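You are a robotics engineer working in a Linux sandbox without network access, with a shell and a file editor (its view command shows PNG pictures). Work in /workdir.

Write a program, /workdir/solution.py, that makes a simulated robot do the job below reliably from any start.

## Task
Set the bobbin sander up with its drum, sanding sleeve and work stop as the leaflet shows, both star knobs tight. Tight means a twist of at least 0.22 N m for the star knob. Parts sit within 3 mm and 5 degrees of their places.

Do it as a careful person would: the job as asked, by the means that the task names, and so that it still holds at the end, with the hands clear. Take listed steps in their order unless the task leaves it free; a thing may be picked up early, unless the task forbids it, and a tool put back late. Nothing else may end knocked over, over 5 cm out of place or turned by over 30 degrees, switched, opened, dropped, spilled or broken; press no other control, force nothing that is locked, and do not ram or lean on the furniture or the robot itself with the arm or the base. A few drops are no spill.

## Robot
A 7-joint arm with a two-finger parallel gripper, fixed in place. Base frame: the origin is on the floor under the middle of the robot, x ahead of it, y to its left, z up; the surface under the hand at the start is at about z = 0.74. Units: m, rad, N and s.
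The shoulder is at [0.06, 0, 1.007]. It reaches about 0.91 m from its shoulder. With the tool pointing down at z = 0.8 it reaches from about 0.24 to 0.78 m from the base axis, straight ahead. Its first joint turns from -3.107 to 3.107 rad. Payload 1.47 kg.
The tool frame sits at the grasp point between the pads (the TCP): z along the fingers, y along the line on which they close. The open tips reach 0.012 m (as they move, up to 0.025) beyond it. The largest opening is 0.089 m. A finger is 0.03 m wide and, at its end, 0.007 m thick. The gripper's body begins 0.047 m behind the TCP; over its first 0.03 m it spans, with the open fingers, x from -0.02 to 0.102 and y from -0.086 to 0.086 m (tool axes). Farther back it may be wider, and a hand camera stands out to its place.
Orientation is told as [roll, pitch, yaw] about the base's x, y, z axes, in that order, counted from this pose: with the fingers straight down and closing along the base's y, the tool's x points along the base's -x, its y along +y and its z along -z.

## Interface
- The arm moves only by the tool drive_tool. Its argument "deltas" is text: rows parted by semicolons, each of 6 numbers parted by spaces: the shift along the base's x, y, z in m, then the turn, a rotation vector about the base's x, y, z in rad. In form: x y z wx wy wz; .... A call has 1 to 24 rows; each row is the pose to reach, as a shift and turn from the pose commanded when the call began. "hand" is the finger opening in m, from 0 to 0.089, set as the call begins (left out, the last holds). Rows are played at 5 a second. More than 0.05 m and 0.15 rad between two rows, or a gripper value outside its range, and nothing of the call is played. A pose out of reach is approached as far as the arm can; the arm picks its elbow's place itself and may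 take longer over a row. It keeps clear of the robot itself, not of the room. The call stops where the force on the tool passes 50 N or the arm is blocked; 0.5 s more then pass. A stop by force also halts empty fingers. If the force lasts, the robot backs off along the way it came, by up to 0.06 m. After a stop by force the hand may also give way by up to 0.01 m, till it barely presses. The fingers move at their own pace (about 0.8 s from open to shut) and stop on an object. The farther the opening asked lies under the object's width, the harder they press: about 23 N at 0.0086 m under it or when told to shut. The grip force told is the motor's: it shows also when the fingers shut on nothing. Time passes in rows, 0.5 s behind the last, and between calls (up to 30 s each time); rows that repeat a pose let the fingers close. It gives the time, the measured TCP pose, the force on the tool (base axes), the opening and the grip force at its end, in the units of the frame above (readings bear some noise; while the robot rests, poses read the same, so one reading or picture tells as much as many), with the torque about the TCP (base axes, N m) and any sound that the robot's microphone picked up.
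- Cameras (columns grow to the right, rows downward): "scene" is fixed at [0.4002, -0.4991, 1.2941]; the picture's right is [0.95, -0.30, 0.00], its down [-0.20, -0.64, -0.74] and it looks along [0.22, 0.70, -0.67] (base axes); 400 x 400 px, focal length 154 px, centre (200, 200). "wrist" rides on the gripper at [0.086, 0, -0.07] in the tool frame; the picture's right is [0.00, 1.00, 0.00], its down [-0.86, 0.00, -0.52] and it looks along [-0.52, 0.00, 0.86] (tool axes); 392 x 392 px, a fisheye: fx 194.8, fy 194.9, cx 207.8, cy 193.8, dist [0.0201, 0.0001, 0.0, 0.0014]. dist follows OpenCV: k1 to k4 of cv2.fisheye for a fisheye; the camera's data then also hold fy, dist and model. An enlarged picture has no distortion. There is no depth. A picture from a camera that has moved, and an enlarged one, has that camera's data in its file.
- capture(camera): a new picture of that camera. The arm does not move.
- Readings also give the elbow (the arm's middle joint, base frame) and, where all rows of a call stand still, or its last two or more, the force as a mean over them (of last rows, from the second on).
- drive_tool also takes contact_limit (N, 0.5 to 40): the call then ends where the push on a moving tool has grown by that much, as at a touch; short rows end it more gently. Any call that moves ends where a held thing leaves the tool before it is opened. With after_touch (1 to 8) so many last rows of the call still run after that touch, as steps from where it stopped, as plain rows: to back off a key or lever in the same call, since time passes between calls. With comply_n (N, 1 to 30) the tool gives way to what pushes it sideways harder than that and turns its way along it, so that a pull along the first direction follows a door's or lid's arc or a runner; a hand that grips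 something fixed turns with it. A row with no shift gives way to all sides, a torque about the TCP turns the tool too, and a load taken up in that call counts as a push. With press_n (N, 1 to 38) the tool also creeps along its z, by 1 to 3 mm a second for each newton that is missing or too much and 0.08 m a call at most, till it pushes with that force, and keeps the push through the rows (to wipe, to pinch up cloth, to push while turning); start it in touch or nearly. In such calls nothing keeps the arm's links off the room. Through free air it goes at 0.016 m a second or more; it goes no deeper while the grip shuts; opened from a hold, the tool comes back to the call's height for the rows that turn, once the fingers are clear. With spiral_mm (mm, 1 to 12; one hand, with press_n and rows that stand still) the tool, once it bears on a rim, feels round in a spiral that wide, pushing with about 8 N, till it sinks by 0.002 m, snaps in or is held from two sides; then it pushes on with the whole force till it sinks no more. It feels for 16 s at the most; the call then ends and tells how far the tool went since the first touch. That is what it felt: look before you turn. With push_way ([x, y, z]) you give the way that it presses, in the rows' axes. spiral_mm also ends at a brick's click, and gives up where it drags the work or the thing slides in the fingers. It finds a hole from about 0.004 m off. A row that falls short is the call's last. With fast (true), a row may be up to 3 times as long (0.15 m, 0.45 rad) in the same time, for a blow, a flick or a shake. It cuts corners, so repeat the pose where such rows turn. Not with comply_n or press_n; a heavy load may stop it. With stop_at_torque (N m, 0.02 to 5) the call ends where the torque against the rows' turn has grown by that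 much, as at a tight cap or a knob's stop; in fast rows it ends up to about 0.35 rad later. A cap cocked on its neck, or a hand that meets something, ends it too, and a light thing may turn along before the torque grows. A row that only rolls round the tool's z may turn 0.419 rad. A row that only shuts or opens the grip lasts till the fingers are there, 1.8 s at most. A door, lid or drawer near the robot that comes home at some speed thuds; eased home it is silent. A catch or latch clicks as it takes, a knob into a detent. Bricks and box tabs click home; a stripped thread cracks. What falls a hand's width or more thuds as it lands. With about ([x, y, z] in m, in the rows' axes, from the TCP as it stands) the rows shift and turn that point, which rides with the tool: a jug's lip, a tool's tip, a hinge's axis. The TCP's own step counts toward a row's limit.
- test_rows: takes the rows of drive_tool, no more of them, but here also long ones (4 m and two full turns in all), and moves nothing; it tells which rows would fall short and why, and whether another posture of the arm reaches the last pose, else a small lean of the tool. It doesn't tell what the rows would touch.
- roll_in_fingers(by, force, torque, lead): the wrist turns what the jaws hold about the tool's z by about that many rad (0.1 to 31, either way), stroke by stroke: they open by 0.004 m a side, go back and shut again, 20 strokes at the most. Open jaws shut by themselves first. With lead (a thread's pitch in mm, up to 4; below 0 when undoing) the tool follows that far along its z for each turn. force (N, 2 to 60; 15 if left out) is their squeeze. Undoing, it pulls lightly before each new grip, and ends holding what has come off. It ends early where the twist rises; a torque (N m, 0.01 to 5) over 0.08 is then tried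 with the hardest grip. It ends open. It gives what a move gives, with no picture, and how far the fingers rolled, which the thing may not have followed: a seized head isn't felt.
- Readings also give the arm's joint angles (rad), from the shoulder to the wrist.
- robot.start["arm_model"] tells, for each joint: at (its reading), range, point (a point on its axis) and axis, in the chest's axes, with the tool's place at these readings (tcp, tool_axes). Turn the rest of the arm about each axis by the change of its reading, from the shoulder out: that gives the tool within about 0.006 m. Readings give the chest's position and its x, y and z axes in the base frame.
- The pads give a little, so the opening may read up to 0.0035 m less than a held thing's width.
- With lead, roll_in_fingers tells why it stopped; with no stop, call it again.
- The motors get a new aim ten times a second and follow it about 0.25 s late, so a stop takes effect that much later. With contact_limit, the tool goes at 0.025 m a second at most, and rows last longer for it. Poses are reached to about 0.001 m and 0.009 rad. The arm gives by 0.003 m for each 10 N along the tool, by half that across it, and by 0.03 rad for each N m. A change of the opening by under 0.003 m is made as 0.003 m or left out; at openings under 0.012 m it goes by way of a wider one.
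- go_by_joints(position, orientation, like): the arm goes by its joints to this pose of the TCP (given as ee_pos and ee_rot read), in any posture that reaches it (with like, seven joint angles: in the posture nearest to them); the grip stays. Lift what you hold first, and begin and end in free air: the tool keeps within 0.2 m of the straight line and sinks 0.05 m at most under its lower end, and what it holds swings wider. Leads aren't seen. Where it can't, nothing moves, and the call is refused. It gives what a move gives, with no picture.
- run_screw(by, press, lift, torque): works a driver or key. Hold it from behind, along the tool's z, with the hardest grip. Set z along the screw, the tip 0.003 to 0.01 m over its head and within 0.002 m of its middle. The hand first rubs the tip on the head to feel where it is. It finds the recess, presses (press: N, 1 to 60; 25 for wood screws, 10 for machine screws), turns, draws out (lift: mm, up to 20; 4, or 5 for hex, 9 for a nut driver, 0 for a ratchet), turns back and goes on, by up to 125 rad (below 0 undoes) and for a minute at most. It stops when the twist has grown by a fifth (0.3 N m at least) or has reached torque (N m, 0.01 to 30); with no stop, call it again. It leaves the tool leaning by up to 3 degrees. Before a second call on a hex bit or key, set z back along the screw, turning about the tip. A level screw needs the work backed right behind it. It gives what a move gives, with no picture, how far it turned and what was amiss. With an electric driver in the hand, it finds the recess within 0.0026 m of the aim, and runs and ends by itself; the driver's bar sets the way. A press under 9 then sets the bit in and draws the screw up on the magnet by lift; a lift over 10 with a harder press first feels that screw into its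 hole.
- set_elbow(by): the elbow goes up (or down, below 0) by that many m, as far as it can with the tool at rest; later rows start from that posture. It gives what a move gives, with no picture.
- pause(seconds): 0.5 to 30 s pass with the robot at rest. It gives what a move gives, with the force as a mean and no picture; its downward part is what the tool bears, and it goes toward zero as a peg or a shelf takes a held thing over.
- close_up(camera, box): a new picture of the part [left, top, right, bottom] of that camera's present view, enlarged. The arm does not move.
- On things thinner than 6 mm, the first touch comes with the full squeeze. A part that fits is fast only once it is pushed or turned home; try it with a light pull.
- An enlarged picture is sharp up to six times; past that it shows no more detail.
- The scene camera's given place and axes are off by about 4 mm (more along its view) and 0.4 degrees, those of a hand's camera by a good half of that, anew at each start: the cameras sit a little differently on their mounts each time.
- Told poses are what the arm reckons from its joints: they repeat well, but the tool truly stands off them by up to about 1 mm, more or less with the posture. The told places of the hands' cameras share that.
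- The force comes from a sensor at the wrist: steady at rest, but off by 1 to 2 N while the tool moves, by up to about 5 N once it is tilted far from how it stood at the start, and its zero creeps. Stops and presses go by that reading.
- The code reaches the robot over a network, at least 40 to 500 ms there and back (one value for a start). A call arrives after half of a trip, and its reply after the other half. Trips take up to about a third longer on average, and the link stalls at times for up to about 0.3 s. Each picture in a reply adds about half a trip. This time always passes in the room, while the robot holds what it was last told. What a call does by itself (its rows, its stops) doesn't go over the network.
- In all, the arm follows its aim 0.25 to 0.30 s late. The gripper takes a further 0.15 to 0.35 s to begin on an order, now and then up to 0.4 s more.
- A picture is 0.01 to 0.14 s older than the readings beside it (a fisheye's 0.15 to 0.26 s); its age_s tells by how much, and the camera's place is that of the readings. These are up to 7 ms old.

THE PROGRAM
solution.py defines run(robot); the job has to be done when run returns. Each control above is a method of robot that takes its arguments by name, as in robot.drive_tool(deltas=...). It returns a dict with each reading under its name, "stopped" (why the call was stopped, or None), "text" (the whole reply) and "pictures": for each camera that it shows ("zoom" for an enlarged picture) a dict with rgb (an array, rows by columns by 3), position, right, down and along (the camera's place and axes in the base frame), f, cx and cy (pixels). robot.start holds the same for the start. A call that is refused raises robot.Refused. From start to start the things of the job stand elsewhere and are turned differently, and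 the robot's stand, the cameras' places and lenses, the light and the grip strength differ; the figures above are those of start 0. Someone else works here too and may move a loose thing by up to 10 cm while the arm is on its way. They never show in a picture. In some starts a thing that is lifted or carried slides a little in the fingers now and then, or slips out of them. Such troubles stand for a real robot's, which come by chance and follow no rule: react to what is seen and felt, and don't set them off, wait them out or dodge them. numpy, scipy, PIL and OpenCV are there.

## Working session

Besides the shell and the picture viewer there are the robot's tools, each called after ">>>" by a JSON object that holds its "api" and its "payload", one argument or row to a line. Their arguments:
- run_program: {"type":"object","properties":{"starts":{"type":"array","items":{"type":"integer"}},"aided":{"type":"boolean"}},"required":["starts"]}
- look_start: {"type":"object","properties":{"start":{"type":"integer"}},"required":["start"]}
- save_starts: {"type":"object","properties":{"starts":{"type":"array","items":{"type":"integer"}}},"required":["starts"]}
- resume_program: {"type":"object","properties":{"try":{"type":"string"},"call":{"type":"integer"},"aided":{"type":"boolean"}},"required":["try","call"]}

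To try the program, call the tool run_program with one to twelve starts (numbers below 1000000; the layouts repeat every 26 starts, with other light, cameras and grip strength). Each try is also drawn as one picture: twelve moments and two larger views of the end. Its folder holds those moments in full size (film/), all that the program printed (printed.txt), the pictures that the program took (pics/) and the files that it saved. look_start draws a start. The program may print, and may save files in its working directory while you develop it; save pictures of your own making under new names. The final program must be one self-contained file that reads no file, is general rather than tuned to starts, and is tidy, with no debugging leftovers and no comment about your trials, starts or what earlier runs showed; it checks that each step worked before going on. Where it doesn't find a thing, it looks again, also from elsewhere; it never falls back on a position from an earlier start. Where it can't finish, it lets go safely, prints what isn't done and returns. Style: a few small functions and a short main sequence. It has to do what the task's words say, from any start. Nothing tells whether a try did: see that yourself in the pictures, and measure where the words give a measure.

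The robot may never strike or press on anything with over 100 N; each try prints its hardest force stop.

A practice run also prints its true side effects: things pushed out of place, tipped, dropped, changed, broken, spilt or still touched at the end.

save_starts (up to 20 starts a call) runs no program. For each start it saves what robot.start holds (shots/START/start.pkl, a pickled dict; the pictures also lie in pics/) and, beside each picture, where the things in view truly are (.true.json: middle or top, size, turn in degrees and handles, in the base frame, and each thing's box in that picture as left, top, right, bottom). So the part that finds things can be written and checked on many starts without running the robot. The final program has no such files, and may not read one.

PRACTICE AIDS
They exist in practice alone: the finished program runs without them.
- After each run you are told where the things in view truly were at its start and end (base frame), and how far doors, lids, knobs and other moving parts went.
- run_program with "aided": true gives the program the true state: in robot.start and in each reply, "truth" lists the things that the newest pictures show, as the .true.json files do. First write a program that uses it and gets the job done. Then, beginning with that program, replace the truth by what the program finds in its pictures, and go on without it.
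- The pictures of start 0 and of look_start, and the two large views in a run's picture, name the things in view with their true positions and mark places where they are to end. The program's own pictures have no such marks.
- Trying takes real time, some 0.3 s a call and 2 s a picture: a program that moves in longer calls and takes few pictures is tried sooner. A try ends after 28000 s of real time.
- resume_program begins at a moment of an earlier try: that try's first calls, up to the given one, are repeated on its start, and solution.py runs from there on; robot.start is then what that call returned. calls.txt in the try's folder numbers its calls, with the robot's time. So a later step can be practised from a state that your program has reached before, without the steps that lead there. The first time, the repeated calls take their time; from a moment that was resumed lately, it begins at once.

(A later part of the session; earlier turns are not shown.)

```bash
cd /workdir; cat dev/e_moves.py dev/f_take.py
```

```text
# ---------------------------------------------------------------- keeping clear

FREE_HEIGHT = TABLE_Z + 0.105
CARRY_GAP = 0.02


def widened(heights, gap):
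    """A map of heights with all that stands on the table made wider by `gap`."""
    size = 2 * round(gap / CELL) + 1
    return cv2.dilate(heights, cv2.getStructuringElement(cv2.MORPH_ELLIPSE, (size, size)))


def heights_at(heights, points):
    column, row = np.clip(cells(points).astype(int), 0, np.array(MAP_SHAPE[::-1]) - 1).T
    return heights[row, column]


def headroom(heights, points):
    """How far the lowest of these points lies above a map of heights."""
    return (points[:, 2] - heights_at(heights, points)).min()


class Room:
    """Judges poses of the hand by the arm's reach and by the room that they leave to what stands above `floor`."""

    def __init__(self, heights, floor=TABLE_Z):
        self.heights, self.tight = heights, widened(heights, 0.002)
        self.layers = [widened(heights, gap) + gap * (widened(heights, gap) > floor + 0.003)
                       for gap in (0.006, 0.012, 0.02)]

    def strain(self, pose, points):
        """0 for an easy pose, more for an awkward one, and infinite for one that cannot be taken."""
        outer, inner = reach_margin(pose), body_margin(pose)
        if min(outer, inner) < 0.004 or pose[2, 2] > -0.55:
            return np.inf
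        facing, points = arm_terms(pose)[3], arm_points(pose, points)
        if abs(facing) > 2.6 or headroom(self.tight, points) < 0.0005:
            return np.inf
        cramped = sum(cost for cost, layer in zip((2, 1, 0.3), self.layers) if headroom(layer, points) < 0)
        return cramped + 0.2 * facing ** 2 + ramp(outer, 0.02, 0.004) + ramp(inner, 0.075, 0.004)

    def best(self, choices):
        """Of (cost, pose, points, anything more), the one of least cost and strain; None if none can be taken."""
        best, least = None, np.inf
        for choice in sorted(choices, key=lambda choice: choice[0]):
            if choice[0] >= least:
                break
            total = choice[0] + self.strain(*choice[1:3])
            if total < least:
                best, least = choice, total
        return best


def route(start, goal, points, heights, loaded):
    """Poses that lead round the arm's base from start to goal, with the points above the map of heights.
    A `loaded` hand rises no earlier than it has to, and leans less where the arm would swing."""
    first, last = arm_terms(start), arm_terms(goal)
    count = int(np.linalg.norm((last - first) / (0.018, 0.018 / max(first[0], last[0]), 0.1, 0.1, 0.1, 0.1))) + 2
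    routes = []
    for bow in (0, 0.04, 0.08, 0.12) if count > 8 else (0,):
        terms = np.linspace(first, last, count)
        terms[:, 0] -= np.clip(terms[:, 0] - 0.38, 0, bow * np.sqrt(np.abs(np.sin(np.linspace(0, np.pi, count)))))
        if loaded:
            terms[1:-1, 2] = min(first[2], last[2])
            for term in terms[1:]:
                while swing_margin(arm_pose(*term)) < 0:
                    term[4] -= 0.02
        needed = np.array([term[2] - min(0, headroom(heights, arm_points(arm_pose(*term), points))) for term in terms])
        terms[:, 2] = np.max([needed, np.r_[needed[0], needed[:-1]], np.r_[needed[1:], needed[-1]]], axis=0)
        cost = terms[:, 2].mean() + 0.15 * bow
        routes.append((cost, [within_reach(arm_pose(*term)) for term in terms]))
    return min(routes, key=lambda choice: choice[0])[1]


def fly(arm, heights, goal):
    """Lifts and opens the empty hand and takes it to a pose, above the height of all loose parts, since they may
    have been moved. Tells why it stopped short, or None."""
    poses = route(arm.pose, goal, hand_points(arm.width, OPEN), np.maximum(heights, FREE_HEIGHT), False)
    stopped = arm.width < OPEN - 0.003 and arm.move(poses[0])
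    return stopped or arm.follow(poses + [goal], hand=OPEN)


def travel(arm, bench, goal):
    """Takes the hand to a pose in free air. A held part is carried slowly and low, so that it can't fall far, but
    with room to slide. With the hand empty, an arm whose joints have wound up goes by way of its home pose."""
    heights = widened(bench.relief(bench.loose + bench.fitted), 0.016) + (CARRY_GAP if arm.load else 0.012)
    if arm.load:
        points = np.r_[hand_points(arm.width), apply(inverse(arm.hold), arm.load.bulk)]
        stopped = arm.follow(route(arm.pose, goal, points, heights, True) + [goal], contact_limit=10)
    else:
        if max(abs(arm.reading["joint angles"][joint]) for joint in (2, 4)) > 1.1:
            fly(arm, heights, arm_pose(0.45, bearing(arm.position), 1.1, lean=0.7))
            with suppress(Trouble):
                if arm.position[2] > 1.0:
                    arm.go_home(bearing(arm.position))
        stopped = fly(arm, heights, goal)
    if stopped:
        raise Trouble(f"the arm stopped on its way: {stopped}")


# ---------------------------------------------------------------- looking round

def lookout(sander, side):
    """A pose from which the camera overlooks the bench to one side of the sander."""
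    return arm_pose(0.46, bearing(apply(sander, (0, side, 0))), 1.06, lean=0.45)


def survey(arm):
    """Finds the sander, calibrates the arm and its camera on it, and takes stock of the bench."""
    for angle in (0.35, 0.9, -0.2, 0.6, 0.1):
        arm.go_home(angle)
        views = [arm.look()]
        table = table_colour(arm.wide)
        sander = spot_sander(arm.wide, table)
        if sander is None:
            continue
        above = sander[:3, 3] + 0.19 * UP
        poses = [hand_pose(above, bearing(above) + facing, lean)
                 for facing, lean in ((0, 0.7), (1, 0), (2, 0), (0, 0), (-2, 0), (-1, 0))]
        for pose in poses + [lookout(sander, side) for side in (-0.3, 0.0, 0.27)]:
            arm.move(within_reach(pose))
            views.append(arm.look())
        fit = calibrate(views, table)
        if fit:
            arm.errors, sander = fit
            bench = Bench(table, sander, views[-3:])
            for index in (-2, -3, -1):
                bench.update(views[index])
            return bench
    raise Trouble("the sander is not seen clearly")


def find(arm, bench, part):
    """The nearest loose part of this kind; if none is known, the arm looks round for one."""
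    for side in (-0.3, 0.27, 0.0, -0.55, 0.5, None):
        things = [thing for thing in bench.loose if thing.part is part]
        if things:
            return min(things, key=lambda thing: distance(thing.pose, arm.pose))
        if side is None:
            raise Trouble(f"no {part.name} is seen")
        travel(arm, bench, lookout(bench.sander, side))
        bench.update(arm.look())


# ---------------------------------------------------------------- taking a part

# The width between the pads and the opening asked for the grip (the sleeve has to stay round); then, the best first:
# the openings for the approach, the points to grip in the part's frame, how far the pads' lowest corner goes under
# them, and the leans of the hand.
Handling = namedtuple("Handling", "width shut openings points depths leans")
HANDLING = {
    WASHER: Handling(0.054, 0.043, (0.068, 0.061), [(0, 0, 0)], (0.008, 0.002), (0.7, 0.9, 0.35, 0)),
    RING: Handling(0.0175, 0.0065, (0.034, 0.026), [(0, 0.0375, 0), (0, -0.0375, 0)], (0.002,), (0.8, 0.9, 0.35, 0)),
    DRUM: Handling(0.048, 0.039, (0.07, 0.056), [(0, 0, 0.031)], (0.015,), (0, 0.35, 0.7, 0.9, -0.7)),
    SLEEVE: Handling(0.054, 0.05, (0.074, 0.062), [(0, 0, 0.031)], (0.015,), (0, 0.35, 0.7, 0.9, -0.7)),
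    KNOB: Handling(0.035, 0.024, (0.056, 0.045), [(0, 0, 0.006)], (0.008,), (0, 0.35, 0.7, 0.9)),
    STOP: Handling(0.038, 0.027, (0.058, 0.045), [(x, 0, 0) for x in (0, -0.025, -0.055, 0.03, 0.055)],
                   (0.007, -0.001), (0.7, 0.35, 0.9, 0)),
}
# More holds for toppled parts, each by its lean and by where the point to grip then lies in tool axes.
RIGHTING = {KNOB: ((1.1, (0, 0, 0.018)), (1.5, (0, 0, 0.016)), (-0.6, (0, 0, 0.019)), (-2.2, (-0.013, 0, 0.02))),
            DRUM: ((1.5, (0.031, 0, 0.01)),), SLEEVE: ((1.5, (0.031, 0, 0.01)),)}
Grip = namedtuple("Grip", "hand part opening")


def pad_point(width, lean, depth):
    """The point in tool axes that lies midway across the pads, `depth` above their lowest corner."""
    sine = abs(np.sin(lean))
    run = min(0.016, depth / (2 * sine + 1e-9))
    return np.array([np.sign(lean) * (run - 0.016), 0, tip_reach(width) - (depth - run * sine) / np.cos(lean)])


def remoteness(points):
    """How far these points lie outside the belt round the arm in which the hand can take things in any way."""
    return np.maximum(np.abs(radius_of(points) - 0.54) - 0.12, 0)


def holds(part, spot):
    """The ways to hold a part at this spot, as (cost, the hand's pose in the part's frame). A work stop that lies
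    crosswise and far off is only reached with the hand rolled."""
    way = HANDLING[part]
    rolls = (0, 0.15, -0.15, 0.3, -0.3, 0.45, -0.45) if part is STOP and remoteness(spot) > 0.05 else (0,)
    for point, depth, lean, roll in product(way.points, way.depths, way.leans, rolls):
        hand = hand_pose((0, 0, 0), 0, lean, roll)
        hand[:3, 3] = point + 0.022 * abs(roll) * UP - apply(hand, pad_point(way.width, lean, depth))
        yield 0.7 * way.leans.index(lean) + 3 * way.depths.index(depth) + 20 * abs(point[0]) + 8 * abs(roll), hand
    for lean, between in RIGHTING.get(part, ()):
        hand = hand_pose((0, 0, 0), 0, lean)
        yield 2 + abs(lean), shifted(hand, way.points[0] - apply(hand, between))


def yaws(period):
    return [frame(turn=yaw * UP) for yaw in np.arange(0, 2 * np.pi - 0.01, period or np.pi / 18)]


def on_edge(thing):
    """Whether this is the work stop lying on its narrow side."""
    return thing.part is STOP and abs(thing.pose[2, 2]) < 0.8


def choose_hold(bench, thing, step):
    """The best grip for taking a thing, or None; if possible one in which it can be fitted without a regrip."""
    if on_edge(thing):
        return None
    part, pose = thing
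    way = HANDLING[part]
    room = Room(bench.relief(bench.others(thing)), apply(pose, part.points)[:, 2].min())
    at_sander = step.room(bench, bench.others(thing))
    ends = [pose, pose @ frame(turn=(np.pi, 0, 0))] if part in (DRUM, SLEEVE) else [pose]
    sides = [end @ yaw for end in ends for yaw in yaws(part.period if abs(pose[2, 2]) > 0.8 else 0)]
    sides = [side for side in sides if abs(side[2, 1]) < min(abs(other[2, 1]) for other in sides) + 0.12]
    choices = []
    for cost, hold in holds(part, pose[:3, 3]):
        fitting = step.release(bench, at_sander, hold)
        cost += min(fitting[0], 3) if fitting else 6
        for side, opening in product(sides, way.openings):
            grip = Grip(side @ hold, side, opening)
            tried = sum(np.abs(grip.hand - hand).max() < 0.25 and distance(grip.hand, hand) < 0.01
                        for hand in bench.failed_grips)
            total = cost + 1.5 * way.openings.index(opening) + 3 * tried
            choices.append((total, grip.hand, hand_points(way.width, opening), grip))
    best = room.best(choices)
    L("    hold", part.name, *([round(best[0], 2), arm_terms(best[1]), best[3][2:], round(reach_margin(best[1]), 3)] if best else ["NONE"]))  #D
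    return best and best[3]


def close_look(arm, bench, part, pose):
    """A resting part's pose from an enlarged picture, and how well it fits. It lies level on the nearest surface
    under it, unless the picture clearly shows it to lean."""
    view = arm.zoom(apply(pose, 1.15 * part.points))
    pose, quality = settle(view, part, pose)
    if part is KNOB and quality < 0.6:
        other, sure = likeliest(view, colour_map(view, bench.table, part.colour), part, bench.supports(part))
        pose = other if sure else pose
    gaps = apply(pose, part.points)[:, 2].min() - heights_at(bench.relief([]), apply(pose, part.bulk))
    height = pose[2, 3] - min(gaps, key=abs)
    level, quality = refine(view, part, along_sight(view, pose, [height])[0], resting_doubt(part, pose, 0.002))
    if quality < (0.45 if part is KNOB else 0.75):
        tilted = pose
        for _ in range(2):
            tilted, better = leaning((arm.wide, view), part, tilted, (0, 0.01, 0.02))
        if better > max(0.7, quality + 0.15) and apply(tilted, part.points)[:, 2].min() > TABLE_Z - 0.002:
            return tilted, better
    return along_sight(view, level, [height])[0], quality


def over(pose):
    """The pose from which the hand goes down to this one."""
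    lowest = apply(pose, hand_points(OPEN / 2))[:, 2].min()
    return within_reach(raised(pose, max(0.04, FREE_HEIGHT + 0.005 - lowest)))


def vantage(bench, thing, step):
    """A pose from which a loose part is seen well; if possible, the one over its grip. A knob is seen from straight
    above, since at a slant it looks the same whether it stands or lies."""
    grip, spot = thing.part is not KNOB and choose_hold(bench, thing, step), thing.pose[:3, 3]
    if grip and arm_terms(grip.hand)[4] > -0.3:
        return over(grip.hand)
    poses = [over(hand_pose(spot, bearing(spot) + facing, 0.6)) for facing in np.linspace(-2.4, 2.4, 9)]
    best = Room(bench.relief(bench.fitted)).best([(0, pose, hand_points(OPEN)) for pose in poses])
    return best[1] if best else raised(poses[4], 0.1)


def approach(arm, bench, step):
    """Brings the open hand over a loose part and measures where the part lies."""
    part = step.part
    for _ in range(6):
        thing = find(arm, bench, part)
        travel(arm, bench, vantage(bench, thing, step))
        seen = [new for new in bench.update(arm.look()) if new.part is part and distance(new.pose, thing.pose) < 0.035]
        pose, quality = close_look(arm, bench, part, (seen[0] if seen else thing).pose)
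        D("close" if seen else "unseen", part, pose, quality)  #D
        if quality > (0.45 if seen else 0.7):
            return Thing(part, pose)
        bench.forget(thing)
    raise Trouble(f"the {part.name} is not seen clearly")


def choose_drag(bench, thing):
    """The pose in which the shut fingers touch a part's top, and a short way that leads it to a better spot or tips
    it onto its face."""
    points, plate = apply(thing.pose, thing.part.bulk), bench.sander[2, 3]
    clearance = bench.clearance(bench.others(thing), plate if points[:, 2].min() > plate - 0.002 else TABLE_Z)

    def merit(way):
        gaps = np.minimum(lookup(clearance, cells(points + np.outer((0.5, 1), way)[:, None])), 0.03)
        return 2 * gaps.mean() - 0.5 * np.mean(gaps < 0.002) - remoteness(thing.pose[:3, 3] + way)

    top = np.r_[apply(thing.pose, HANDLING[thing.part].points[0])[:2], points[:, 2].max()]
    way, leans = max(circle(0.03, count=24), key=merit), (0, 0.7, 0.95)
    if on_edge(thing):
        way = max(np.outer((0.03, -0.03), thing.pose[:3, 2] * (1, 1, 0)), key=merit)
        top, leans = top + way / 4, leans[1:]
    hands = [hand_pose((0, 0, 0), facing, lean) for facing in np.arange(24) * np.pi / 12 for lean in leans]
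    hands = [shifted(hand, top + 0.003 * UP - apply(hand, pad_point(0, arm_terms(hand)[4], 0))) for hand in hands]
    room = Room(bench.relief(bench.others(thing)))
    best = room.best([(arm_terms(hand)[4] + room.strain(shifted(hand, way), hand_points(0)), hand, hand_points(0))
                      for hand in hands])
    if best is None:
        raise Trouble(f"the hand cannot get at the {thing.part.name}")
    return raised(best[1], -0.003), way


def drag_clear(arm, bench, thing):
    """Presses the shut fingers on a part that cannot be gripped as it lies, and draws it clear."""
    touch, way = choose_drag(bench, thing)
    L("    drag", arm_terms(touch), way)  #D
    travel(arm, bench, over(touch))
    arm.set_fingers(0)
    arm.follow([raised(touch, 0.013), raised(touch, -0.005)], step=0.01, contact_limit=4)
    arm.move(shifted(arm.pose, way), step=0.003, press_n=6, push_way=[0, 0, -1])
    arm.move(raised(arm.pose, 0.02))


def straddle(arm, bench, part, grip):
    """Lowers the open fingers round a part, checks that it still lies there and centres them on it."""
    if distance(arm.pose, over(grip.hand)) > 0.01 or np.linalg.norm(turn_between(arm.pose, grip.hand)) > 0.1:
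        travel(arm, bench, over(grip.hand))
    arm.set_fingers(grip.opening)
    arm.follow([within_reach(raised(grip.hand, 0.04)), grip.hand], contact_limit=4)
    if distance(arm.pose, grip.hand) > 0.003:
        raise Trouble(f"the fingers touched something beside the {part.name}")
    arm.look()
    found, quality = close_look(arm, bench, part, grip.part)
    D("between", part, found, quality)  #D
    tipped = np.linalg.norm((found - grip.part)[:3, 2])
    moved = np.linalg.norm((found - grip.part)[:3, 3] * (1, 1, 0.5))
    if quality < 0.45 or moved > 0.005 or tipped > (0.4 if part is KNOB else 0.15):
        raise Trouble(f"the {part.name} does not lie between the fingers as expected")
    arm.move(shifted(grip.hand, (found - grip.part)[:3, 3] * (1, 1, 0)), contact_limit=4)


def take(arm, bench, step):
    """Grips and lifts a loose part."""
    part, way = step.part, HANDLING[step.part]
    thing = approach(arm, bench, step)
    grip = choose_hold(bench, thing, step)
    if grip is None or len(bench.failed_grips) > 2:
        bench.failed_grips.clear()
        drag_clear(arm, bench, thing)
        raise Trouble(f"the {part.name} had to be drawn clear")
    bench.failed_grips.append(grip.hand)
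    straddle(arm, bench, part, grip)
    arm.set_fingers(way.shut)
    if not max(way.shut + 0.0015, way.width - 0.005) < arm.width < way.width + 0.007:
        arm.set_fingers(grip.opening)
        raise Trouble(f"the fingers did not close on the {part.name}")
    bench.failed_grips.clear()
    bench.forget(thing)
    arm.load, arm.hold = part, inverse(grip.part) @ grip.hand
    if arm.move(within_reach(raised(arm.pose, 0.014)), step=0.007):
        raise Trouble(f"the {part.name} was not lifted")


def release(arm):
    """Opens the fingers just enough to let go."""
    arm.set_fingers(min(arm.width + 0.009, OPEN))


def set_down(arm, bench):
    """Stands the held part on a free spot where the hand can take it in any way; if the hold does not allow that,
    the part is laid on its side."""
    part, things = arm.load, bench.loose + bench.fitted
    merit = (np.minimum(lookup(bench.clearance(things), cells(SPOTS)), 0.11) - remoteness(SPOTS)
             - 0.25 * np.abs(radius_of(SPOTS) - 0.5) - 0.1 * np.linalg.norm(SPOTS - arm.position, axis=1))
    choices = []
    for yaw, tilt in product(yaws(0), {KNOB: (0, 0.17, 0.57, -1.6), STOP: (0,)}.get(part, part.tilts)):
        rest = yaw @ frame(turn=(0, tilt, 0))
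        rest[:3, 3] = SPOTS[merit.argmax()] - apply(rest, part.points)[:, 2].min() * UP
        hand = raised(rest @ arm.hold, 0.004)
        choices.append((40 * abs(tilt) + 2 * (swing_margin(hand) < 0), hand, hand_points(arm.width), rest))
    best = Room(bench.relief(things)).best(choices)
    if best is None:
        raise Trouble(f"there is no room to set the {part.name} down")
    travel(arm, bench, raised(best[1], 0.012))
    L("    setdown", arm_terms(best[1]), best[0], best[3][:3, 3]); T(arm)  #D
    arm.move(raised(best[1], -0.012), step=0.003, contact_limit=2)
    T(arm)  #D
    release(arm)
    T(arm)  #D
    bench.loose.append(Thing(part, best[3]))
```

```bash
cd /workdir; cat dev/g_fit.py dev/z_main.py dev/ex14.py dev/ex15.py dev/dbg.py
```

```text
# ---------------------------------------------------------------- fitting a part

TWIST = 0.4
THREAD_PITCH = 1.25

# The middle of a seat, how far over it the part is seen, and the part's axis.
Sighting = namedtuple("Sighting", "centre height axis")


class Step:
    """A step of the leaflet: a part goes down over the post with this `tip` to its `seat`, both in the sander's
    frame. The fingers let go of it `drop` above the seat."""

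    def __init__(self, name, part, seat, tip, drop):
        self.name, self.part, self.seat, self.drop = name, part, frame(seat), drop
        self.entry = tip[2] + part.half[2] - seat[2]

    def room(self, bench, things):
        """The room that these things leave the hand at the seat; it works close to those on the same axis."""
        seat = bench.sander @ self.seat
        return Room(bench.relief([thing for thing in things if np.linalg.norm((thing.pose - seat)[:2, 3]) > 0.05]))

    def release(self, bench, room, hold):
        """The best (cost, hand's pose, points, part's seat in the sander's frame, drop) for letting go from this
        hold. The wrist of a leaning hand may flip on the way, which shortens its reach."""
        lean, roll = arm_terms(hold)[4:]
        hidden = self.part is STOP and hold[0, 3] > 0.015
        if abs(roll) > 0.01 or lean < -0.01 or (self.part is KNOB and lean > 0.01) or hidden:
            return None
        points = hand_points(HANDLING[self.part].width + 0.008)
        choices = []
        for yaw in yaws(np.pi if self.part is STOP else np.pi / 9):
            hand = bench.sander @ self.seat @ yaw @ hold
            if reach_margin(raised(hand, self.entry + 0.008)) > 0.004 and swing_margin(hand) > 0:
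                risk = 1.5 * (lean > 0.5 and reach_margin(raised(hand, self.entry + CARRY_GAP), flipped=True) < 0.004)
                choices += [(risk + 100 * (drop - self.drop), raised(hand, drop + 0.003), points, self.seat @ yaw, drop)
                            for drop in ((self.drop, 0.07) if self.part is WASHER else (self.drop,))]
        return room.best(choices)


STEPS = (
    Step("lower washer", WASHER, (0, 0, -0.013), SPINDLE_TIP, 0.02),
    Step("throat ring", RING, (0, 0, -0.004), SPINDLE_TIP, 0.008),
    Step("rubber drum", DRUM, (0, 0, 0.035), SPINDLE_TIP, 0.0),
    Step("sanding sleeve", SLEEVE, (0, 0, 0.035), SPINDLE_TIP, 0.0),
    Step("upper washer", WASHER, (0, 0, 0.083), SPINDLE_TIP, 0.006),
    Step("spindle's star knob", KNOB, (0, 0, 0.0995), SPINDLE_TIP, 0.008),
    Step("work stop", STOP, (0, STUD_TIP[1], 0.011), STUD_TIP, 0.0),
    Step("stud's star knob", KNOB, (*STUD_TIP[:2], 0.0355), STUD_TIP, 0.008),
)


def squeezed(part, width):
    """The look of a part between the pads: the drum and the sleeve give in the grip."""
    if part not in (DRUM, SLEEVE):
        return part
    share = min(1, (width + 0.0003) / (2 * part.half[1]))
    scale = np.array([1 + (1 - share) / 3, share, 1])
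    return Part(part.name, part.count, part.colour, [piece * scale for piece in part.pieces],
                [rims * scale for rims in part.bores])


def measure_hold(arm):
    """Brings the hold up to date from the newest look and an enlarged picture; the part may have slid."""
    part = squeezed(arm.load, arm.width)
    expected = arm.pose @ inverse(arm.hold)
    doubt = np.array([0.002, 0.002, 0.002, 0.02, 0.02, 0.03 if arm.load.period else 1e-4])
    pads = arm.pose @ frame((0, 0, tip_reach(arm.width) - 0.01))
    slides = grid(np.linspace(-0.012, 0.012, 13), np.linspace(-0.012, 0.012, 13), np.linspace(-0.3, 0.3, 13))
    slid = best_match(arm.wide, part, np.array([pads @ frame((x, 0, z), (0, turn, 0)) @ inverse(pads) @ expected
                                                for x, z, turn in slides]))
    guesses = [refine(arm.wide, part, guess, doubt)[0] for guess in (expected, slid)]
    view = arm.zoom(np.concatenate([apply(guess, part.points) for guess in guesses]))
    (pose, quality), other = (refine(view, part, guess, doubt) for guess in guesses)
    if other[1] > quality + 0.05:
        pose, quality = other
    D("held", arm.load, pose, quality, expected)  #D
    if quality < 0.5:
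        raise Trouble(f"the {part.name} is not seen in the fingers")
    arm.hold = inverse(pose) @ arm.pose


def line_up(arm, bench, seat, height):
    """Steers the held part to `height` over its seat; gives the hand's pose with the part seated."""
    for _ in range(4):
        sander = sander_in(arm.look(), bench.sander)
        measure_hold(arm)
        seated = sander @ seat @ arm.hold
        miss = np.linalg.norm((arm.pose @ inverse(arm.hold) - sander @ seat)[:2, 3])
        turn = np.linalg.norm(turn_between(arm.pose, seated))
        L("    line_up", round(miss * 1000, 2), round(turn, 3), (sander - bench.sander)[:3, 3] * 1000)  #D
        if miss < 0.0007 and turn < 0.02:
            break
        arm.move(raised(seated, height), contact_limit=4)
    return seated


def lower(arm, goal):
    """Lowers the hand by feel to a pose. Where the part catches on an edge, it tries again a little to each side.
    Tells whether it got down."""
    pattern = np.r_[[(0, 0, 0)], circle(0.001, count=6)[[0, 3, 1, 4, 2, 5]], circle(0.002, count=9)]
    tries = 0
    while tries < len(pattern):
        aim, before = shifted(goal, pattern[tries]), arm.position[2]
        if tries:
            arm.follow([raised(arm.pose, 0.002), raised(aim, before + 0.002 - aim[2, 3])])
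        arm.move(aim, step=0.01, contact_limit=4)
        L("    left", round(1000 * (arm.position[2] - goal[2, 3]), 1), "try", tries, arm.reading["wrist_force"])  #D
        if arm.position[2] < goal[2, 3] + 0.004:
            return True
        goal, tries = (aim, 0) if arm.position[2] < before - 0.004 else (goal, tries + 1)
    return False


def put_on(arm, bench, step):
    """Carries the held part to the sander, lowers it over its post and lets go."""
    room = step.room(bench, bench.loose + bench.fitted)
    choice = step.release(bench, room, arm.hold)
    if choice is None:
        raise Trouble(f"the {step.name} needs another hold")
    seat, drop = choice[3:]
    hover = step.entry + 0.008
    travel(arm, bench, within_reach(raised(bench.sander @ seat @ arm.hold, step.entry + CARRY_GAP)))
    for _ in range(2):
        seated = line_up(arm, bench, seat, hover)
        if headroom(room.heights, arm_points(raised(seated, drop + 0.006), hand_points(arm.width))) < 0:
            raise Trouble(f"the {step.name} has slid too far in the fingers")
        if step.part is RING and lower(arm, raised(seated, 0.018)):
            seated = line_up(arm, bench, seat, 0.018)
            seated = shifted(seated, globals().get("ERR", (0, 0, 0)))  #D
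        if lower(arm, raised(seated, drop - 0.001)):
            D("lowered", step.part, arm.pose @ inverse(arm.hold), 0, look=arm)  #D
            return release(arm)
        arm.move(raised(seated, hover), step=0.01)
    raise Trouble(f"the {step.name} does not go on")


def seen_at(view, table, step, seat):
    """What an enlarged picture of its seat shows of a step's part; None if it is not there."""
    part = SUNK_RING if step.part is RING else step.part
    doubt = np.array([0.001, 0.001, 0.003, 0.005, 0.005, 0.1 if part.period else 1e-4])
    guesses = [seat] if part is not KNOB else [raised(seat, z) @ frame(turn=yaw * UP)
                                               for z in (0, step.drop) for yaw in (-0.39, -0.13, 0.13, 0.39)]
    pose, quality = max((refine(view, part, guess, doubt) for guess in guesses), key=lambda fit: fit[1])
    points, normals = contour(view, Part(part.name, 1, part.colour, part.pieces, []), pose)
    colour = lookup(colour_map(view, table, part.colour), view.project(apply(pose, points)) - 8 * normals).mean()
    D("check", step.part, pose, quality, seat); L("    colour", round(colour, 2))  #D
    unlike = quality < (0.52 if part is STOP else 0.3) or colour < 0.3 or quality + colour < 1.05
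    if unlike or np.linalg.norm((pose - seat)[:2, 3]) > 0.005:
        return None
    tilted, better = leaning([view], RING, seat) if step.part is RING else (pose, 0)
    L("    tilted", tilted[:3, 3] - seat[:3, 3], np.degrees(tilted[:2, 2]), better) if better else 0  #D
    askew = better > quality + 0.03 and tilted[2, 2] < np.cos(0.07)
    return Sighting(seat[:3, 3], (tilted if askew else pose)[2, 3] - seat[2, 3], tilted[:3, 2])


def inspect(arm, bench, step):
    """Looks at a step's place from above, and from another side if its part does not show."""
    centre = apply(bench.sander, step.seat[:3, 3])
    for facing in bearing(centre) + np.array([0, 0.6]):
        travel(arm, bench, within_reach(hand_pose((*centre[:2], bench.sander[2, 3] + 0.165), facing)))
        seat = sander_in(arm.look(), bench.sander) @ step.seat
        view = arm.zoom(apply(seat, np.r_[step.part.points, 1.5 * step.part.points]))
        sighting = seen_at(view, bench.table, step, seat)
        if sighting:
            return sighting
    bench.update(arm.wide)


def press_home(arm, bench, step, sighting):
    """Presses the higher side of the ring down into its recess with the shut fingers."""
    centre = sighting.centre + step.part.half[2] * UP
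    side = np.arctan2(-sighting.axis[1], -sighting.axis[0])
    facing = min(side + np.pi / 2, side - np.pi / 2, key=lambda angle: abs(wrap(angle - bearing(centre))))
    hand = hand_pose((0, 0, 0), facing, 0.8)
    hand[:3, 3] = centre - apply(hand, pad_point(0, 0.8, 0))
    outward = np.array([np.cos(side), np.sin(side), 0])
    over_it, on_it, home = (shifted(hand, radius * outward + z * UP)
                            for radius, z in ((0.042, 0.1), (0.042, 0.012), (0.037, -0.003)))
    travel(arm, bench, raised(over_it, 0.03))
    arm.set_fingers(0)
    arm.follow([on_it, home], step=0.01, contact_limit=8)
    arm.follow([on_it, over_it])


def tighten(arm, bench, step, sighting):
    """Screws a knob down in half turns, till the twist has twice risen to TWIST."""
    centre, height, _ = sighting
    angle = bearing(centre)
    first = np.pi / 2
    if step.seat[1, 3]:
        spindle = bench.sander[:2, 3] - centre[:2]
        first = np.clip(wrap(np.arctan2(spindle[1], spindle[0]) - angle) + np.pi + 0.8, first, 2.9)
    travel(arm, bench, hand_pose(centre + 0.07 * UP, angle + first))
    arm.set_fingers(0.054)
    grip = hand_pose(centre + (height + 0.023) * UP, angle + first)
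    arm.move(grip, step=0.01, contact_limit=4)
    if distance(arm.pose, grip) > 0.004:
        raise Trouble(f"the fingers touched something beside the {step.name}")
    for _ in range(24):
        stops = 0
        while "torque asked" in (arm.call("roll_in_fingers", by=np.pi, torque=TWIST, lead=THREAD_PITCH) or ""):
            stops += 1
            if stops == 2:
                L("    strokes", _)  #D
                return
        height = max(0, height - THREAD_PITCH / 2000)
        arm.follow([hand_pose(centre + (height + 0.023) * UP, angle + facing)
                    for facing in np.linspace(arm_terms(arm.pose)[3], first, 4)], hand=0.054)
    raise Trouble(f"the {step.name} does not get tight")


def carry_out(arm, bench, step, afresh):
    """One attempt at a step. After a mishap it first looks whether the part has got onto its post."""
    sighting = None if afresh else inspect(arm, bench, step)
    if not sighting:
        take(arm, bench, step)
        put_on(arm, bench, step)
        sighting = inspect(arm, bench, step)
    if sighting and step.part in (RING, KNOB):
        (press_home if step.part is RING else tighten)(arm, bench, step, sighting)
        sighting = inspect(arm, bench, step)
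    if not sighting or sighting.height > 0.005:
        raise Trouble(f"the {step.name} is not on its seat")


def let_go(arm, bench):
    """Frees the hand after a mishap: a part that it still holds is stood on the table."""
    try:
        if arm.load:
            set_down(arm, bench)
    except MISHAPS as trouble:
        print(f"Setting down was cut short, as {trouble}.")
        if arm.load:
            arm.load = None
            arm.move(raised(arm.pose, -0.2), step=0.005, contact_limit=3)
            release(arm)


def fit(arm, bench, step):
    """Does a step of the leaflet, with fresh attempts after mishaps."""
    for attempt in range(20):
        try:
            carry_out(arm, bench, step, attempt == 0)
            bench.fitted.append(Thing(step.part, bench.sander @ step.seat))
            return
        except MISHAPS as trouble:
            print(f"Trying again, as {trouble}.")
            L("TROUBLE", trouble); T(arm)  #D
            let_go(arm, bench)
    raise Trouble(f"the {step.name} could not be fitted")




# ---------------------------------------------------------------- the job

def run(robot):
    robot = Spy(robot)  #D
    arm, remaining = Arm(robot), list(STEPS)
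    try:
        bench = survey(arm)
        keep(arm, bench)  #D
        while remaining:
            L("STEP", remaining[0].name)  #D
            fit(arm, bench, remaining[0])
            remaining.pop(0)
        print("The sander is set up.")
    except MISHAPS as trouble:
        print(f"Stopped, as {trouble}. Not done:", ", ".join(step.name for step in remaining))
    with suppress(Trouble):
        arm.move(within_reach(raised(arm.pose, max(0, 1.02 - arm.position[2]))))
# practice only: lets go of parts at a random point of their carry, to exercise the recovery
exec(open('/workdir/dev/params.txt').read(),globals())
_put_on=put_on; _dropped=set(); _rng=[None]
def put_on(arm,bench,step):
    choice = step.release(bench, step.room(bench, bench.loose + bench.fitted), arm.hold)
    if choice is not None and step.name not in _dropped:
        _dropped.add(step.name)
        if _rng[0].random()<CHANCE and STEPS.index(step) in WHICH:
            goal=within_reach(raised(bench.sander @ choice[3] @ arm.hold, step.entry + CARRY_GAP))
            heights = widened(bench.relief(bench.loose + bench.fitted), 0.016) + CARRY_GAP
            points = np.r_[hand_points(arm.width), apply(inverse(arm.hold), arm.load.bulk)]
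            poses=route(arm.pose, goal, points, heights, True) + [goal]
            run_=np.cumsum([distance(a,b) for a,b in zip([arm.pose]+poses,poses)])
            k=int(np.searchsorted(run_,_rng[0].random()*run_[-1]))
            arm.follow(poses[:k+1],contact_limit=10)
            L('    DROP',step.name,'at',(arm.pose@inverse(arm.hold))[:3,3],'of',k,len(poses))
            arm.set_fingers(min(arm.width+0.008,OPEN))
            raise Trouble(f'the {step.name} was let go in practice')
    _put_on(arm,bench,step)
def run(robot):
    _rng[0]=np.random.default_rng(SEED+int(abs(robot.start['ee_pos'][0]*1e4+robot.start['ee_pos'][1]*1e7)))
    robot = Spy(robot)
    arm, remaining = Arm(robot), list(STEPS)
    try:
        bench = survey(arm)
        keep(arm, bench)
        while remaining:
            L("STEP", remaining[0].name)
            fit(arm, bench, remaining[0])
            keep(arm, bench)
            remaining.pop(0)
        print("The sander is set up.")
    except MISHAPS as trouble:
        print(f"Stopped, as {trouble}. Not done:", ", ".join(step.name for step in remaining))
    with suppress(Trouble):
        arm.move(within_reach(raised(arm.pose, max(0, 1.02 - arm.position[2]))))
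# practice only: lets go of one step's part several times at random points of its carry
exec(open('/workdir/dev/params.txt').read(),globals())
_put_on=put_on; _dropped={}; _rng=[None]
def put_on(arm,bench,step):
    choice = step.release(bench, step.room(bench, bench.loose + bench.fitted), arm.hold)
    if choice is not None and STEPS.index(step) in WHICH and _dropped.get(step.name,0)<TIMES:
        _dropped[step.name]=_dropped.get(step.name,0)+1
        goal=within_reach(raised(bench.sander @ choice[3] @ arm.hold, step.entry + CARRY_GAP))
        heights = widened(bench.relief(bench.loose + bench.fitted), 0.016) + CARRY_GAP
        points = np.r_[hand_points(arm.width), apply(inverse(arm.hold), arm.load.bulk)]
        poses=route(arm.pose, goal, points, heights, True) + [goal]
        run_=np.cumsum([distance(a,b) for a,b in zip([arm.pose]+poses,poses)])
        k=int(np.searchsorted(run_,_rng[0].random()*run_[-1]*(0.4+0.2*_dropped[step.name] if _dropped[step.name]<3 else 1)))
        arm.follow(poses[:k+1],contact_limit=10)
        L('    DROP',step.name,'at',(arm.pose@inverse(arm.hold))[:3,3],'of',k,len(poses))
        arm.set_fingers(min(arm.width+0.008,OPEN))
        raise Trouble(f'the {step.name} was let go in practice')
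    _put_on(arm,bench,step)
def run(robot):
    _rng[0]=np.random.default_rng(SEED+int(abs(robot.start['ee_pos'][0]*1e4+robot.start['ee_pos'][1]*1e7)))
    robot = Spy(robot)
    arm, remaining = Arm(robot), [STEPS[i] for i in DO]
    try:
        bench = survey(arm)
        keep(arm, bench)
        while remaining:
            L("STEP", remaining[0].name)
            fit(arm, bench, remaining[0])
            keep(arm, bench)
            remaining.pop(0)
        print("The sander is set up.")
    except MISHAPS as trouble:
        print(f"Stopped, as {trouble}. Not done:", ", ".join(step.name for step in remaining))
    with suppress(Trouble):
        arm.move(within_reach(raised(arm.pose, max(0, 1.02 - arm.position[2]))))


import pickle as _pickle
np.set_printoptions(precision=4,suppress=True,linewidth=200)
_log=open('log.txt','w')
def L(*a):
    print(*a,file=_log,flush=True)
_TN={'washer':'drum washer'}
_ST={'truth':[],'n':0}
def D(tag,part,pose,quality,expected=None,look=None):
    if look is not None: look.look()
    ts=[t for t in _ST['truth'] or [] if t['name']==_TN.get(part.name,part.name)]
    t=min(ts,key=lambda t:np.linalg.norm(t['centre']-pose[:3,3])) if ts else None
    s=f"    {tag} {part.name} @{_ST['n']} {pose[:3,3]} q={quality:.2f} tilt={np.round(np.degrees(pose[:2,2]),1)}"
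    if expected is not None: s+=f" off={np.round(apply(inverse(expected),pose[:3,3])*1000,1)} rot={np.round(np.degrees(Rotation.from_matrix(expected[:3,:3].T@pose[:3,:3]).as_rotvec()),1)}"
    if t: s+=f" | true {t['centre']} tilt {t['tilt']} yaw {t['yaw']} err={np.round((pose[:3,3]-t['centre'])*1000,1)}"
    L(s)
    _pickle.dump(dict(tag=tag,part=part.name,pose=pose,quality=quality,expected=expected,true=t),open('note%03d_%s.pkl'%(_ST['n'],tag),'wb'))
def T(arm):
    load,arm.load=arm.load,None
    arm.rest(); r=arm.robot.capture(camera='scene'); arm.look(); arm.load=load
    for t in (r.get('truth') or [])+(_ST['truth'] or []):
        if t['name'] not in('leaflet','parts board') and (t['tilt']>2 or np.linalg.norm(t['centre'][:2]-arm.position[:2])<0.1): L('    NOTE',t['name'],t['centre'],'tilt',t['tilt'])
def keep(arm,bench):
    _pickle.dump(dict(S=bench.sander,errors=arm.errors,model=arm.robot.start['arm_model'],table=bench.table,leaflet=bench.leaflet,top=bench.top.astype(bool),board=bench.board),open('data.pkl','wb'))
    L('S',bench.sander[:3,3],np.degrees(np.arctan2(bench.sander[1,0],bench.sander[0,0])),'errors',np.round(arm.errors*1000,1),'board',None if bench.board is None else bench.board[:2,3])
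class Spy:
    def __init__(s,robot): s.r=robot; s.start=robot.start; s.Refused=robot.Refused; s.n=0; s.last=robot.start
    def __getattr__(s,name):
        def f(**k):
            s.n+=1; _ST['n']=s.n
            try: r=getattr(s.r,name)(**k)
            except s.Refused as e:
                L(f"  #{s.n} {name} REFUSED {e}"); raise
            if 'ee_pos' in r:
                s.last=r
                kk={a:(round(b,4) if isinstance(b,float) else b) for a,b in k.items() if a not in('deltas','like','orientation','position')}
                if 'deltas' in k: kk['n']=k['deltas'].count(';')+1
                extra=[l for l in r['text'].split('\n') if not l.startswith(('t:','ee_','wrist_f','ft_t','grip_','joint','elbow','chest'))]
                extra=' '.join(extra).replace('the force on the tool changed by as much as was asked; the commanded pose now lies on the row\'s line, as far along as the tool got','CONTACT')
                L(f"  #{s.n} {name[:5]} {kk} t={r['t']} p={r['ee_pos']} r={r['ee_rot']} F={r['wrist_force']} T={r['ft_torque']} w={r['grip_width']} g={r['grip_force']} J={np.round(r['joint angles'],1).tolist()}",extra)
            elif r.get('pictures'):
                l=s.last
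                if name=='capture': _ST['truth']=r.get('truth')
                p=dict(list(r['pictures'].values())[0]); p['rgb']=cv2.imencode('.png',p['rgb'])[1]
                _pickle.dump(dict(reading={a:b for a,b in l.items() if a!='pictures'},truth=r.get('truth'),pic=p,camera=k['camera']),open('pic%03d.pkl'%s.n,'wb'))
                L(f"  #{s.n} {name}")
            return r
        return f
```

```bash
cd /workdir; grep -n -v '^  #' runs/059_start35/log.txt | grep -v 'spot ' | cut -c1-230 | head -90
```

```text
65:S [0.5543 0.1115 0.766 ] 0.06623868958517207 errors [ 0.  -0.6  1.6  1.   0.6  0.2 -0.2  0.9  3.2  1.9  1.4 -0.2 -4.4] board [0.4539 0.3623]
66:STEP lower washer
67:    hold washer NONE
77:    close washer @43 [0.3888 0.3388 0.765 ] q=0.91 tilt=[0. 0.] | true [0.39, 0.338, 0.765] tilt 0 yaw -111.0 err=[-1.2  0.8  0. ]
78:    hold washer 0.0 [ 0.4688  0.8     0.7841  0.0726  0.6997 -0.0001] (0.068,) 0.384
85:    between washer @49 [0.3892 0.3387 0.765 ] q=0.74 tilt=[ 0. -0.] | true [0.39, 0.338, 0.765] tilt 0 yaw -111.0 err=[-0.8  0.7  0. ]
91:    DROP lower washer at [0.4986 0.1153 0.8906] of 16 19
93:TROUBLE the lower washer was let go in practice
98:    NOTE drum washer [0.498, 0.115, 0.769] tilt 0
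99:    NOTE drum washer [0.498, 0.115, 0.769] tilt 0
108:    check washer @67 [0.554  0.1114 0.7544] q=0.21 tilt=[ 0. -0.] off=[-0.2  0.1  1.1] rot=[ 0.  0. -0.] | true [0.498, 0.115, 0.769] tilt 0 yaw -167.0 err=[ 56.   -3.6 -14.6]
109:    colour 0.11
114:    check washer @71 [0.5545 0.1115 0.7516] q=0.16 tilt=[-0. -0.] off=[ 0.2  0.3 -1.4] rot=[ 0. -0.  0.] | true [0.498, 0.115, 0.769] tilt 0 yaw -167.0 err=[ 56.5  -3.5 -17.4]
115:    colour 0.17
120:    hold washer 0.0 [0.5519 0.8602 0.7831 0.3616 0.7    0.    ] (0.068,) 0.296
130:    close washer @77 [0.4208 0.4207 0.765 ] q=0.86 tilt=[0. 0.] | true [0.422, 0.42, 0.765] tilt 0 yaw -111.0 err=[-1.2  0.7  0. ]
131:    hold washer 0.0 [ 0.5511  0.8598  0.7841  0.3619  0.6999 -0.0001] (0.068,) 0.297
138:    between washer @83 [0.4213 0.4204 0.765 ] q=0.90 tilt=[0. 0.] | true [0.422, 0.42, 0.765] tilt 0 yaw -111.0 err=[-0.7  0.4  0. ]
148:    held washer @92 [0.5542 0.1115 0.8904] q=0.81 tilt=[-0.1 -0. ] off=[0.2 0.2 0.7] rot=[ 0.1 -0.4  0. ] | true [0.555, 0.111, 0.89] tilt 0 yaw 179.0 err=[-0.8  0.5  0.4]
149:    line_up 0.26 0.006 [-0.1622 -0.1868 -0.4479]
151:    left 0.6 try 0 [-1.2, -1.6, 1.7]
154:    lowered washer @95 [0.5539 0.1117 0.7721] q=0.00 tilt=[ 0.2 -0.2] | true [0.555, 0.111, 0.772] tilt 0 yaw 179.0 err=[-1.1  0.7  0.1]
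162:    check washer @102 [0.5521 0.1113 0.7494] q=0.68 tilt=[-0.1 -0. ] off=[-2.  -0.2 -3.5] rot=[ 0.  -0.1 -0. ] | true [0.555, 0.111, 0.753] tilt 0 yaw 179.0 err=[-2.9  0.3 -3.6]
163:    colour 1.0
164:S [0.5543 0.1115 0.766 ] 0.06623868958517207 errors [ 0.  -0.6  1.6  1.   0.6  0.2 -0.2  0.9  3.2  1.9  1.4 -0.2 -4.4] board [0.4555 0.3603]
165:STEP throat ring
166:    hold throat ring 0.0 [ 0.5487  0.7378  0.7927 -0.0397  0.7999 -0.0001] (0.034,) 0.316
176:    close throat ring @109 [0.495  0.3443 0.766 ] q=0.97 tilt=[ 0. -0.] | true [0.497, 0.344, 0.766] tilt 0 yaw -111.0 err=[-2.   0.3  0. ]
177:    hold throat ring 0.0 [ 0.5483  0.7376  0.793  -0.0405  0.8001 -0.0014] (0.034,) 0.316
183:    between throat ring @114 [0.4951 0.3441 0.7661] q=0.92 tilt=[ 0.1 -0.1] | true [0.497, 0.344, 0.766] tilt 0 yaw -111.0 err=[-1.9  0.1  0.1]
188:    DROP throat ring at [0.4786 0.1174 0.8913] of 12 16
190:TROUBLE the throat ring was let go in practice
196:    NOTE drum washer [0.555, 0.111, 0.753] tilt 0
197:    NOTE throat ring [0.488, 0.133, 0.774] tilt 6
198:    NOTE drum washer [0.498, 0.115, 0.769] tilt 0
199:    NOTE drum washer [0.555, 0.111, 0.753] tilt 0
200:    NOTE throat ring [0.488, 0.133, 0.774] tilt 6
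201:    NOTE drum washer [0.498, 0.115, 0.769] tilt 0
210:    check throat ring @132 [0.5546 0.111  0.7624] q=0.53 tilt=[ 0. -0.] off=[-0.1 -0.2  0.3] rot=[ 0.  0. -0.] | true [0.488, 0.133, 0.774] tilt 6 yaw -159.0 err=[ 66.6 -22.  -11.6]
211:    colour 0.14
216:    check throat ring @136 [0.5544 0.1114 0.7628] q=0.56 tilt=[ 0.  -0.1] off=[-0.1  0.1  0.8] rot=[ 0.1  0.  -0. ] | true [0.488, 0.133, 0.774] tilt 6 yaw -159.0 err=[ 66.4 -21.6 -11.2]
217:    colour 0.19
220:    hold throat ring 0.0 [0.4149 0.3579 0.7968 0.6896 0.8    0.0004] (0.034,) 0.413
227:    close throat ring @140 [0.4875 0.1324 0.7701] q=0.77 tilt=[-0.1  0.1] | true [0.488, 0.133, 0.774] tilt 6 yaw -159.0 err=[-0.5 -0.6 -3.9]
228:    hold throat ring 0.0 [0.4178 0.3555 0.7969 0.6941 0.799  0.0033] (0.034,) 0.41
234:    between throat ring @145 [0.4866 0.1338 0.7745] q=0.91 tilt=[-3.2  5.5] | true [0.488, 0.133, 0.774] tilt 6 yaw -159.0 err=[-1.4  0.8  0.5]
243:    held throat ring @153 [0.5531 0.112  0.8956] q=1.00 tilt=[1.4 2.5] off=[-1.4  0.2  5.5] rot=[-2.6  1.5  0. ] | true [0.555, 0.112, 0.896] tilt 5 yaw 142.0 err=[-1.9  0.  -0.4]
244:    line_up 1.19 0.051 [-0.4219 -0.394  -0.2734]
250:    held throat ring @158 [0.5538 0.1105 0.8788] q=1.00 tilt=[0.6 0.9] off=[ 0.   0.3 -0.2] rot=[-0.8  0.5 -0. ] | true [0.555, 0.11, 0.879] tilt 3 yaw 142.0 err=[-1.2  0.5 -0.2]
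251:    line_up 0.77 0.019 [-0.6829 -0.2079 -0.3121]
257:    held throat ring @163 [0.5546 0.1116 0.8789] q=1.00 tilt=[0.1 0.4] off=[ 0.4 -0.2 -0.3] rot=[-0.2  0.1  0. ] | true [0.556, 0.111, 0.879] tilt 2 yaw 142.0 err=[-1.4  0.6 -0.1]
258:    line_up 0.93 0.006 [-0.4611 -0.3815 -0.3616]
263:    held throat ring @167 [0.5533 0.1114 0.8782] q=1.00 tilt=[-0.1 -0. ] off=[-0.   0.1  0.1] rot=[-0.1  0.1 -0. ] | true [0.555, 0.111, 0.879] tilt 1 yaw 142.0 err=[-1.7  0.4 -0.8]
264:    line_up 0.48 0.002 [-0.5431 -0.2254 -0.5703]
266:    left -0.3 try 0 [-1.8, -1.9, 2.9]
270:    held throat ring @171 [0.5539 0.1107 0.7792] q=0.82 tilt=[-0.2  0.5] off=[-0.1  0.  -0. ] rot=[-0.5 -0.1 -0. ] | true [0.555, 0.11, 0.78] tilt 1 yaw 142.0 err=[-1.1  0.7 -0.8]
271:    line_up 0.43 0.009 [-0.8527 -0.8072 -0.6352]
273:    left 6.0 try 0 [-1.9, -1.8, 2.7]
275:    left 1.8 try 0 [-2.0, -1.8, 4.2]
279:    lowered throat ring @176 [0.5538 0.1107 0.7702] q=0.00 tilt=[-0.2  0. ] | true [0.555, 0.111, 0.77] tilt 10 yaw 142.0 err=[-1.2 -0.3  0.2]
289:    check throat ring @185 [0.5541 0.1115 0.7673] q=0.39 tilt=[ 0. -0.] off=[-0.2  0.   5.4] rot=[0. 0. 0.] | true [0.554, 0.111, 0.77] tilt 11 yaw 142.0 err=[ 0.1  0.5 -2.7]
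290:    colour 0.94
291:    tilted [ 0.0015 -0.0001  0.0129] [11.7459 -6.0532] 0.7883645296096802
304:    check throat ring @197 [0.5549 0.1115 0.7666] q=0.53 tilt=[ 0.1 -0.1] off=[0.2 0.4 4.4] rot=[0.1 0.1 0. ] | true [0.554, 0.111, 0.77] tilt 11 yaw 144.0 err=[ 0.9  0.5 -3.4]
305:    colour 0.94
306:    tilted [0.0015 0.0005 0.0135] [ 7.8031 -6.587 ] 0.7743110060691833
307:TROUBLE the throat ring is not on its seat
312:    NOTE drum washer [0.555, 0.111, 0.753] tilt 0
313:    NOTE throat ring [0.554, 0.111, 0.77] tilt 11
314:    NOTE drum washer [0.498, 0.115, 0.769] tilt 0
315:    NOTE drum washer [0.555, 0.111, 0.753] tilt 0
316:    NOTE throat ring [0.554, 0.111, 0.77] tilt 11
317:    NOTE drum washer [0.498, 0.115, 0.769] tilt 0
322:    check throat ring @205 [0.5545 0.1116 0.7666] q=0.53 tilt=[ 0.1 -0.1] off=[0.3 0.2 4.6] rot=[ 0.1  0.1 -0. ] | true [0.554, 0.111, 0.77] tilt 11 yaw 144.0 err=[ 0.5  0.6 -3.4]
323:    colour 0.94
324:    tilted [0.0015 0.0002 0.0139] [ 7.6628 -6.7283] 0.7627599239349365
337:    check throat ring @217 [0.554  0.111  0.7668] q=0.32 tilt=[0.1 0. ] off=[-0.2 -0.1  4.7] rot=[-0.   0.1  0. ] | true [0.554, 0.11, 0.77] tilt 11 yaw 142.0 err=[-0.   1.  -3.2]
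338:    colour 0.93
339:    tilted [0.0005 0.0002 0.0082] [27.3548  4.7882] 0.6742798686027527
340:TROUBLE the throat ring is not on its seat
345:    NOTE drum washer [0.555, 0.111, 0.753] tilt 0
346:    NOTE throat ring [0.554, 0.11, 0.77] tilt 11
347:    NOTE drum washer [0.496, 0.114, 0.769] tilt 0
348:    NOTE drum washer [0.555, 0.111, 0.753] tilt 0
349:    NOTE throat ring [0.554, 0.11, 0.77] tilt 11
350:    NOTE drum washer [0.496, 0.114, 0.769] tilt 0
355:    check throat ring @225 [0.5544 0.1113 0.7661] q=0.36 tilt=[0.1 0. ] off=[-0.1  0.   4.1] rot=[-0.   0.1  0. ] | true [0.554, 0.11, 0.77] tilt 11 yaw 142.0 err=[ 0.4  1.3 -3.9]
356:    colour 0.93
357:    tilted [ 0.0013 -0.0001  0.0099] [20.0002 -1.2604] 0.7162794470787048
368:    check throat ring @235 [0.5546 0.1111 0.7669] q=0.49 tilt=[0.1 0. ] off=[ 0.1 -0.2  4.9] rot=[-0.   0.1  0. ] | true [0.555, 0.109, 0.77] tilt 10 yaw 143.0 err=[-0.4  2.1 -3.1]
```

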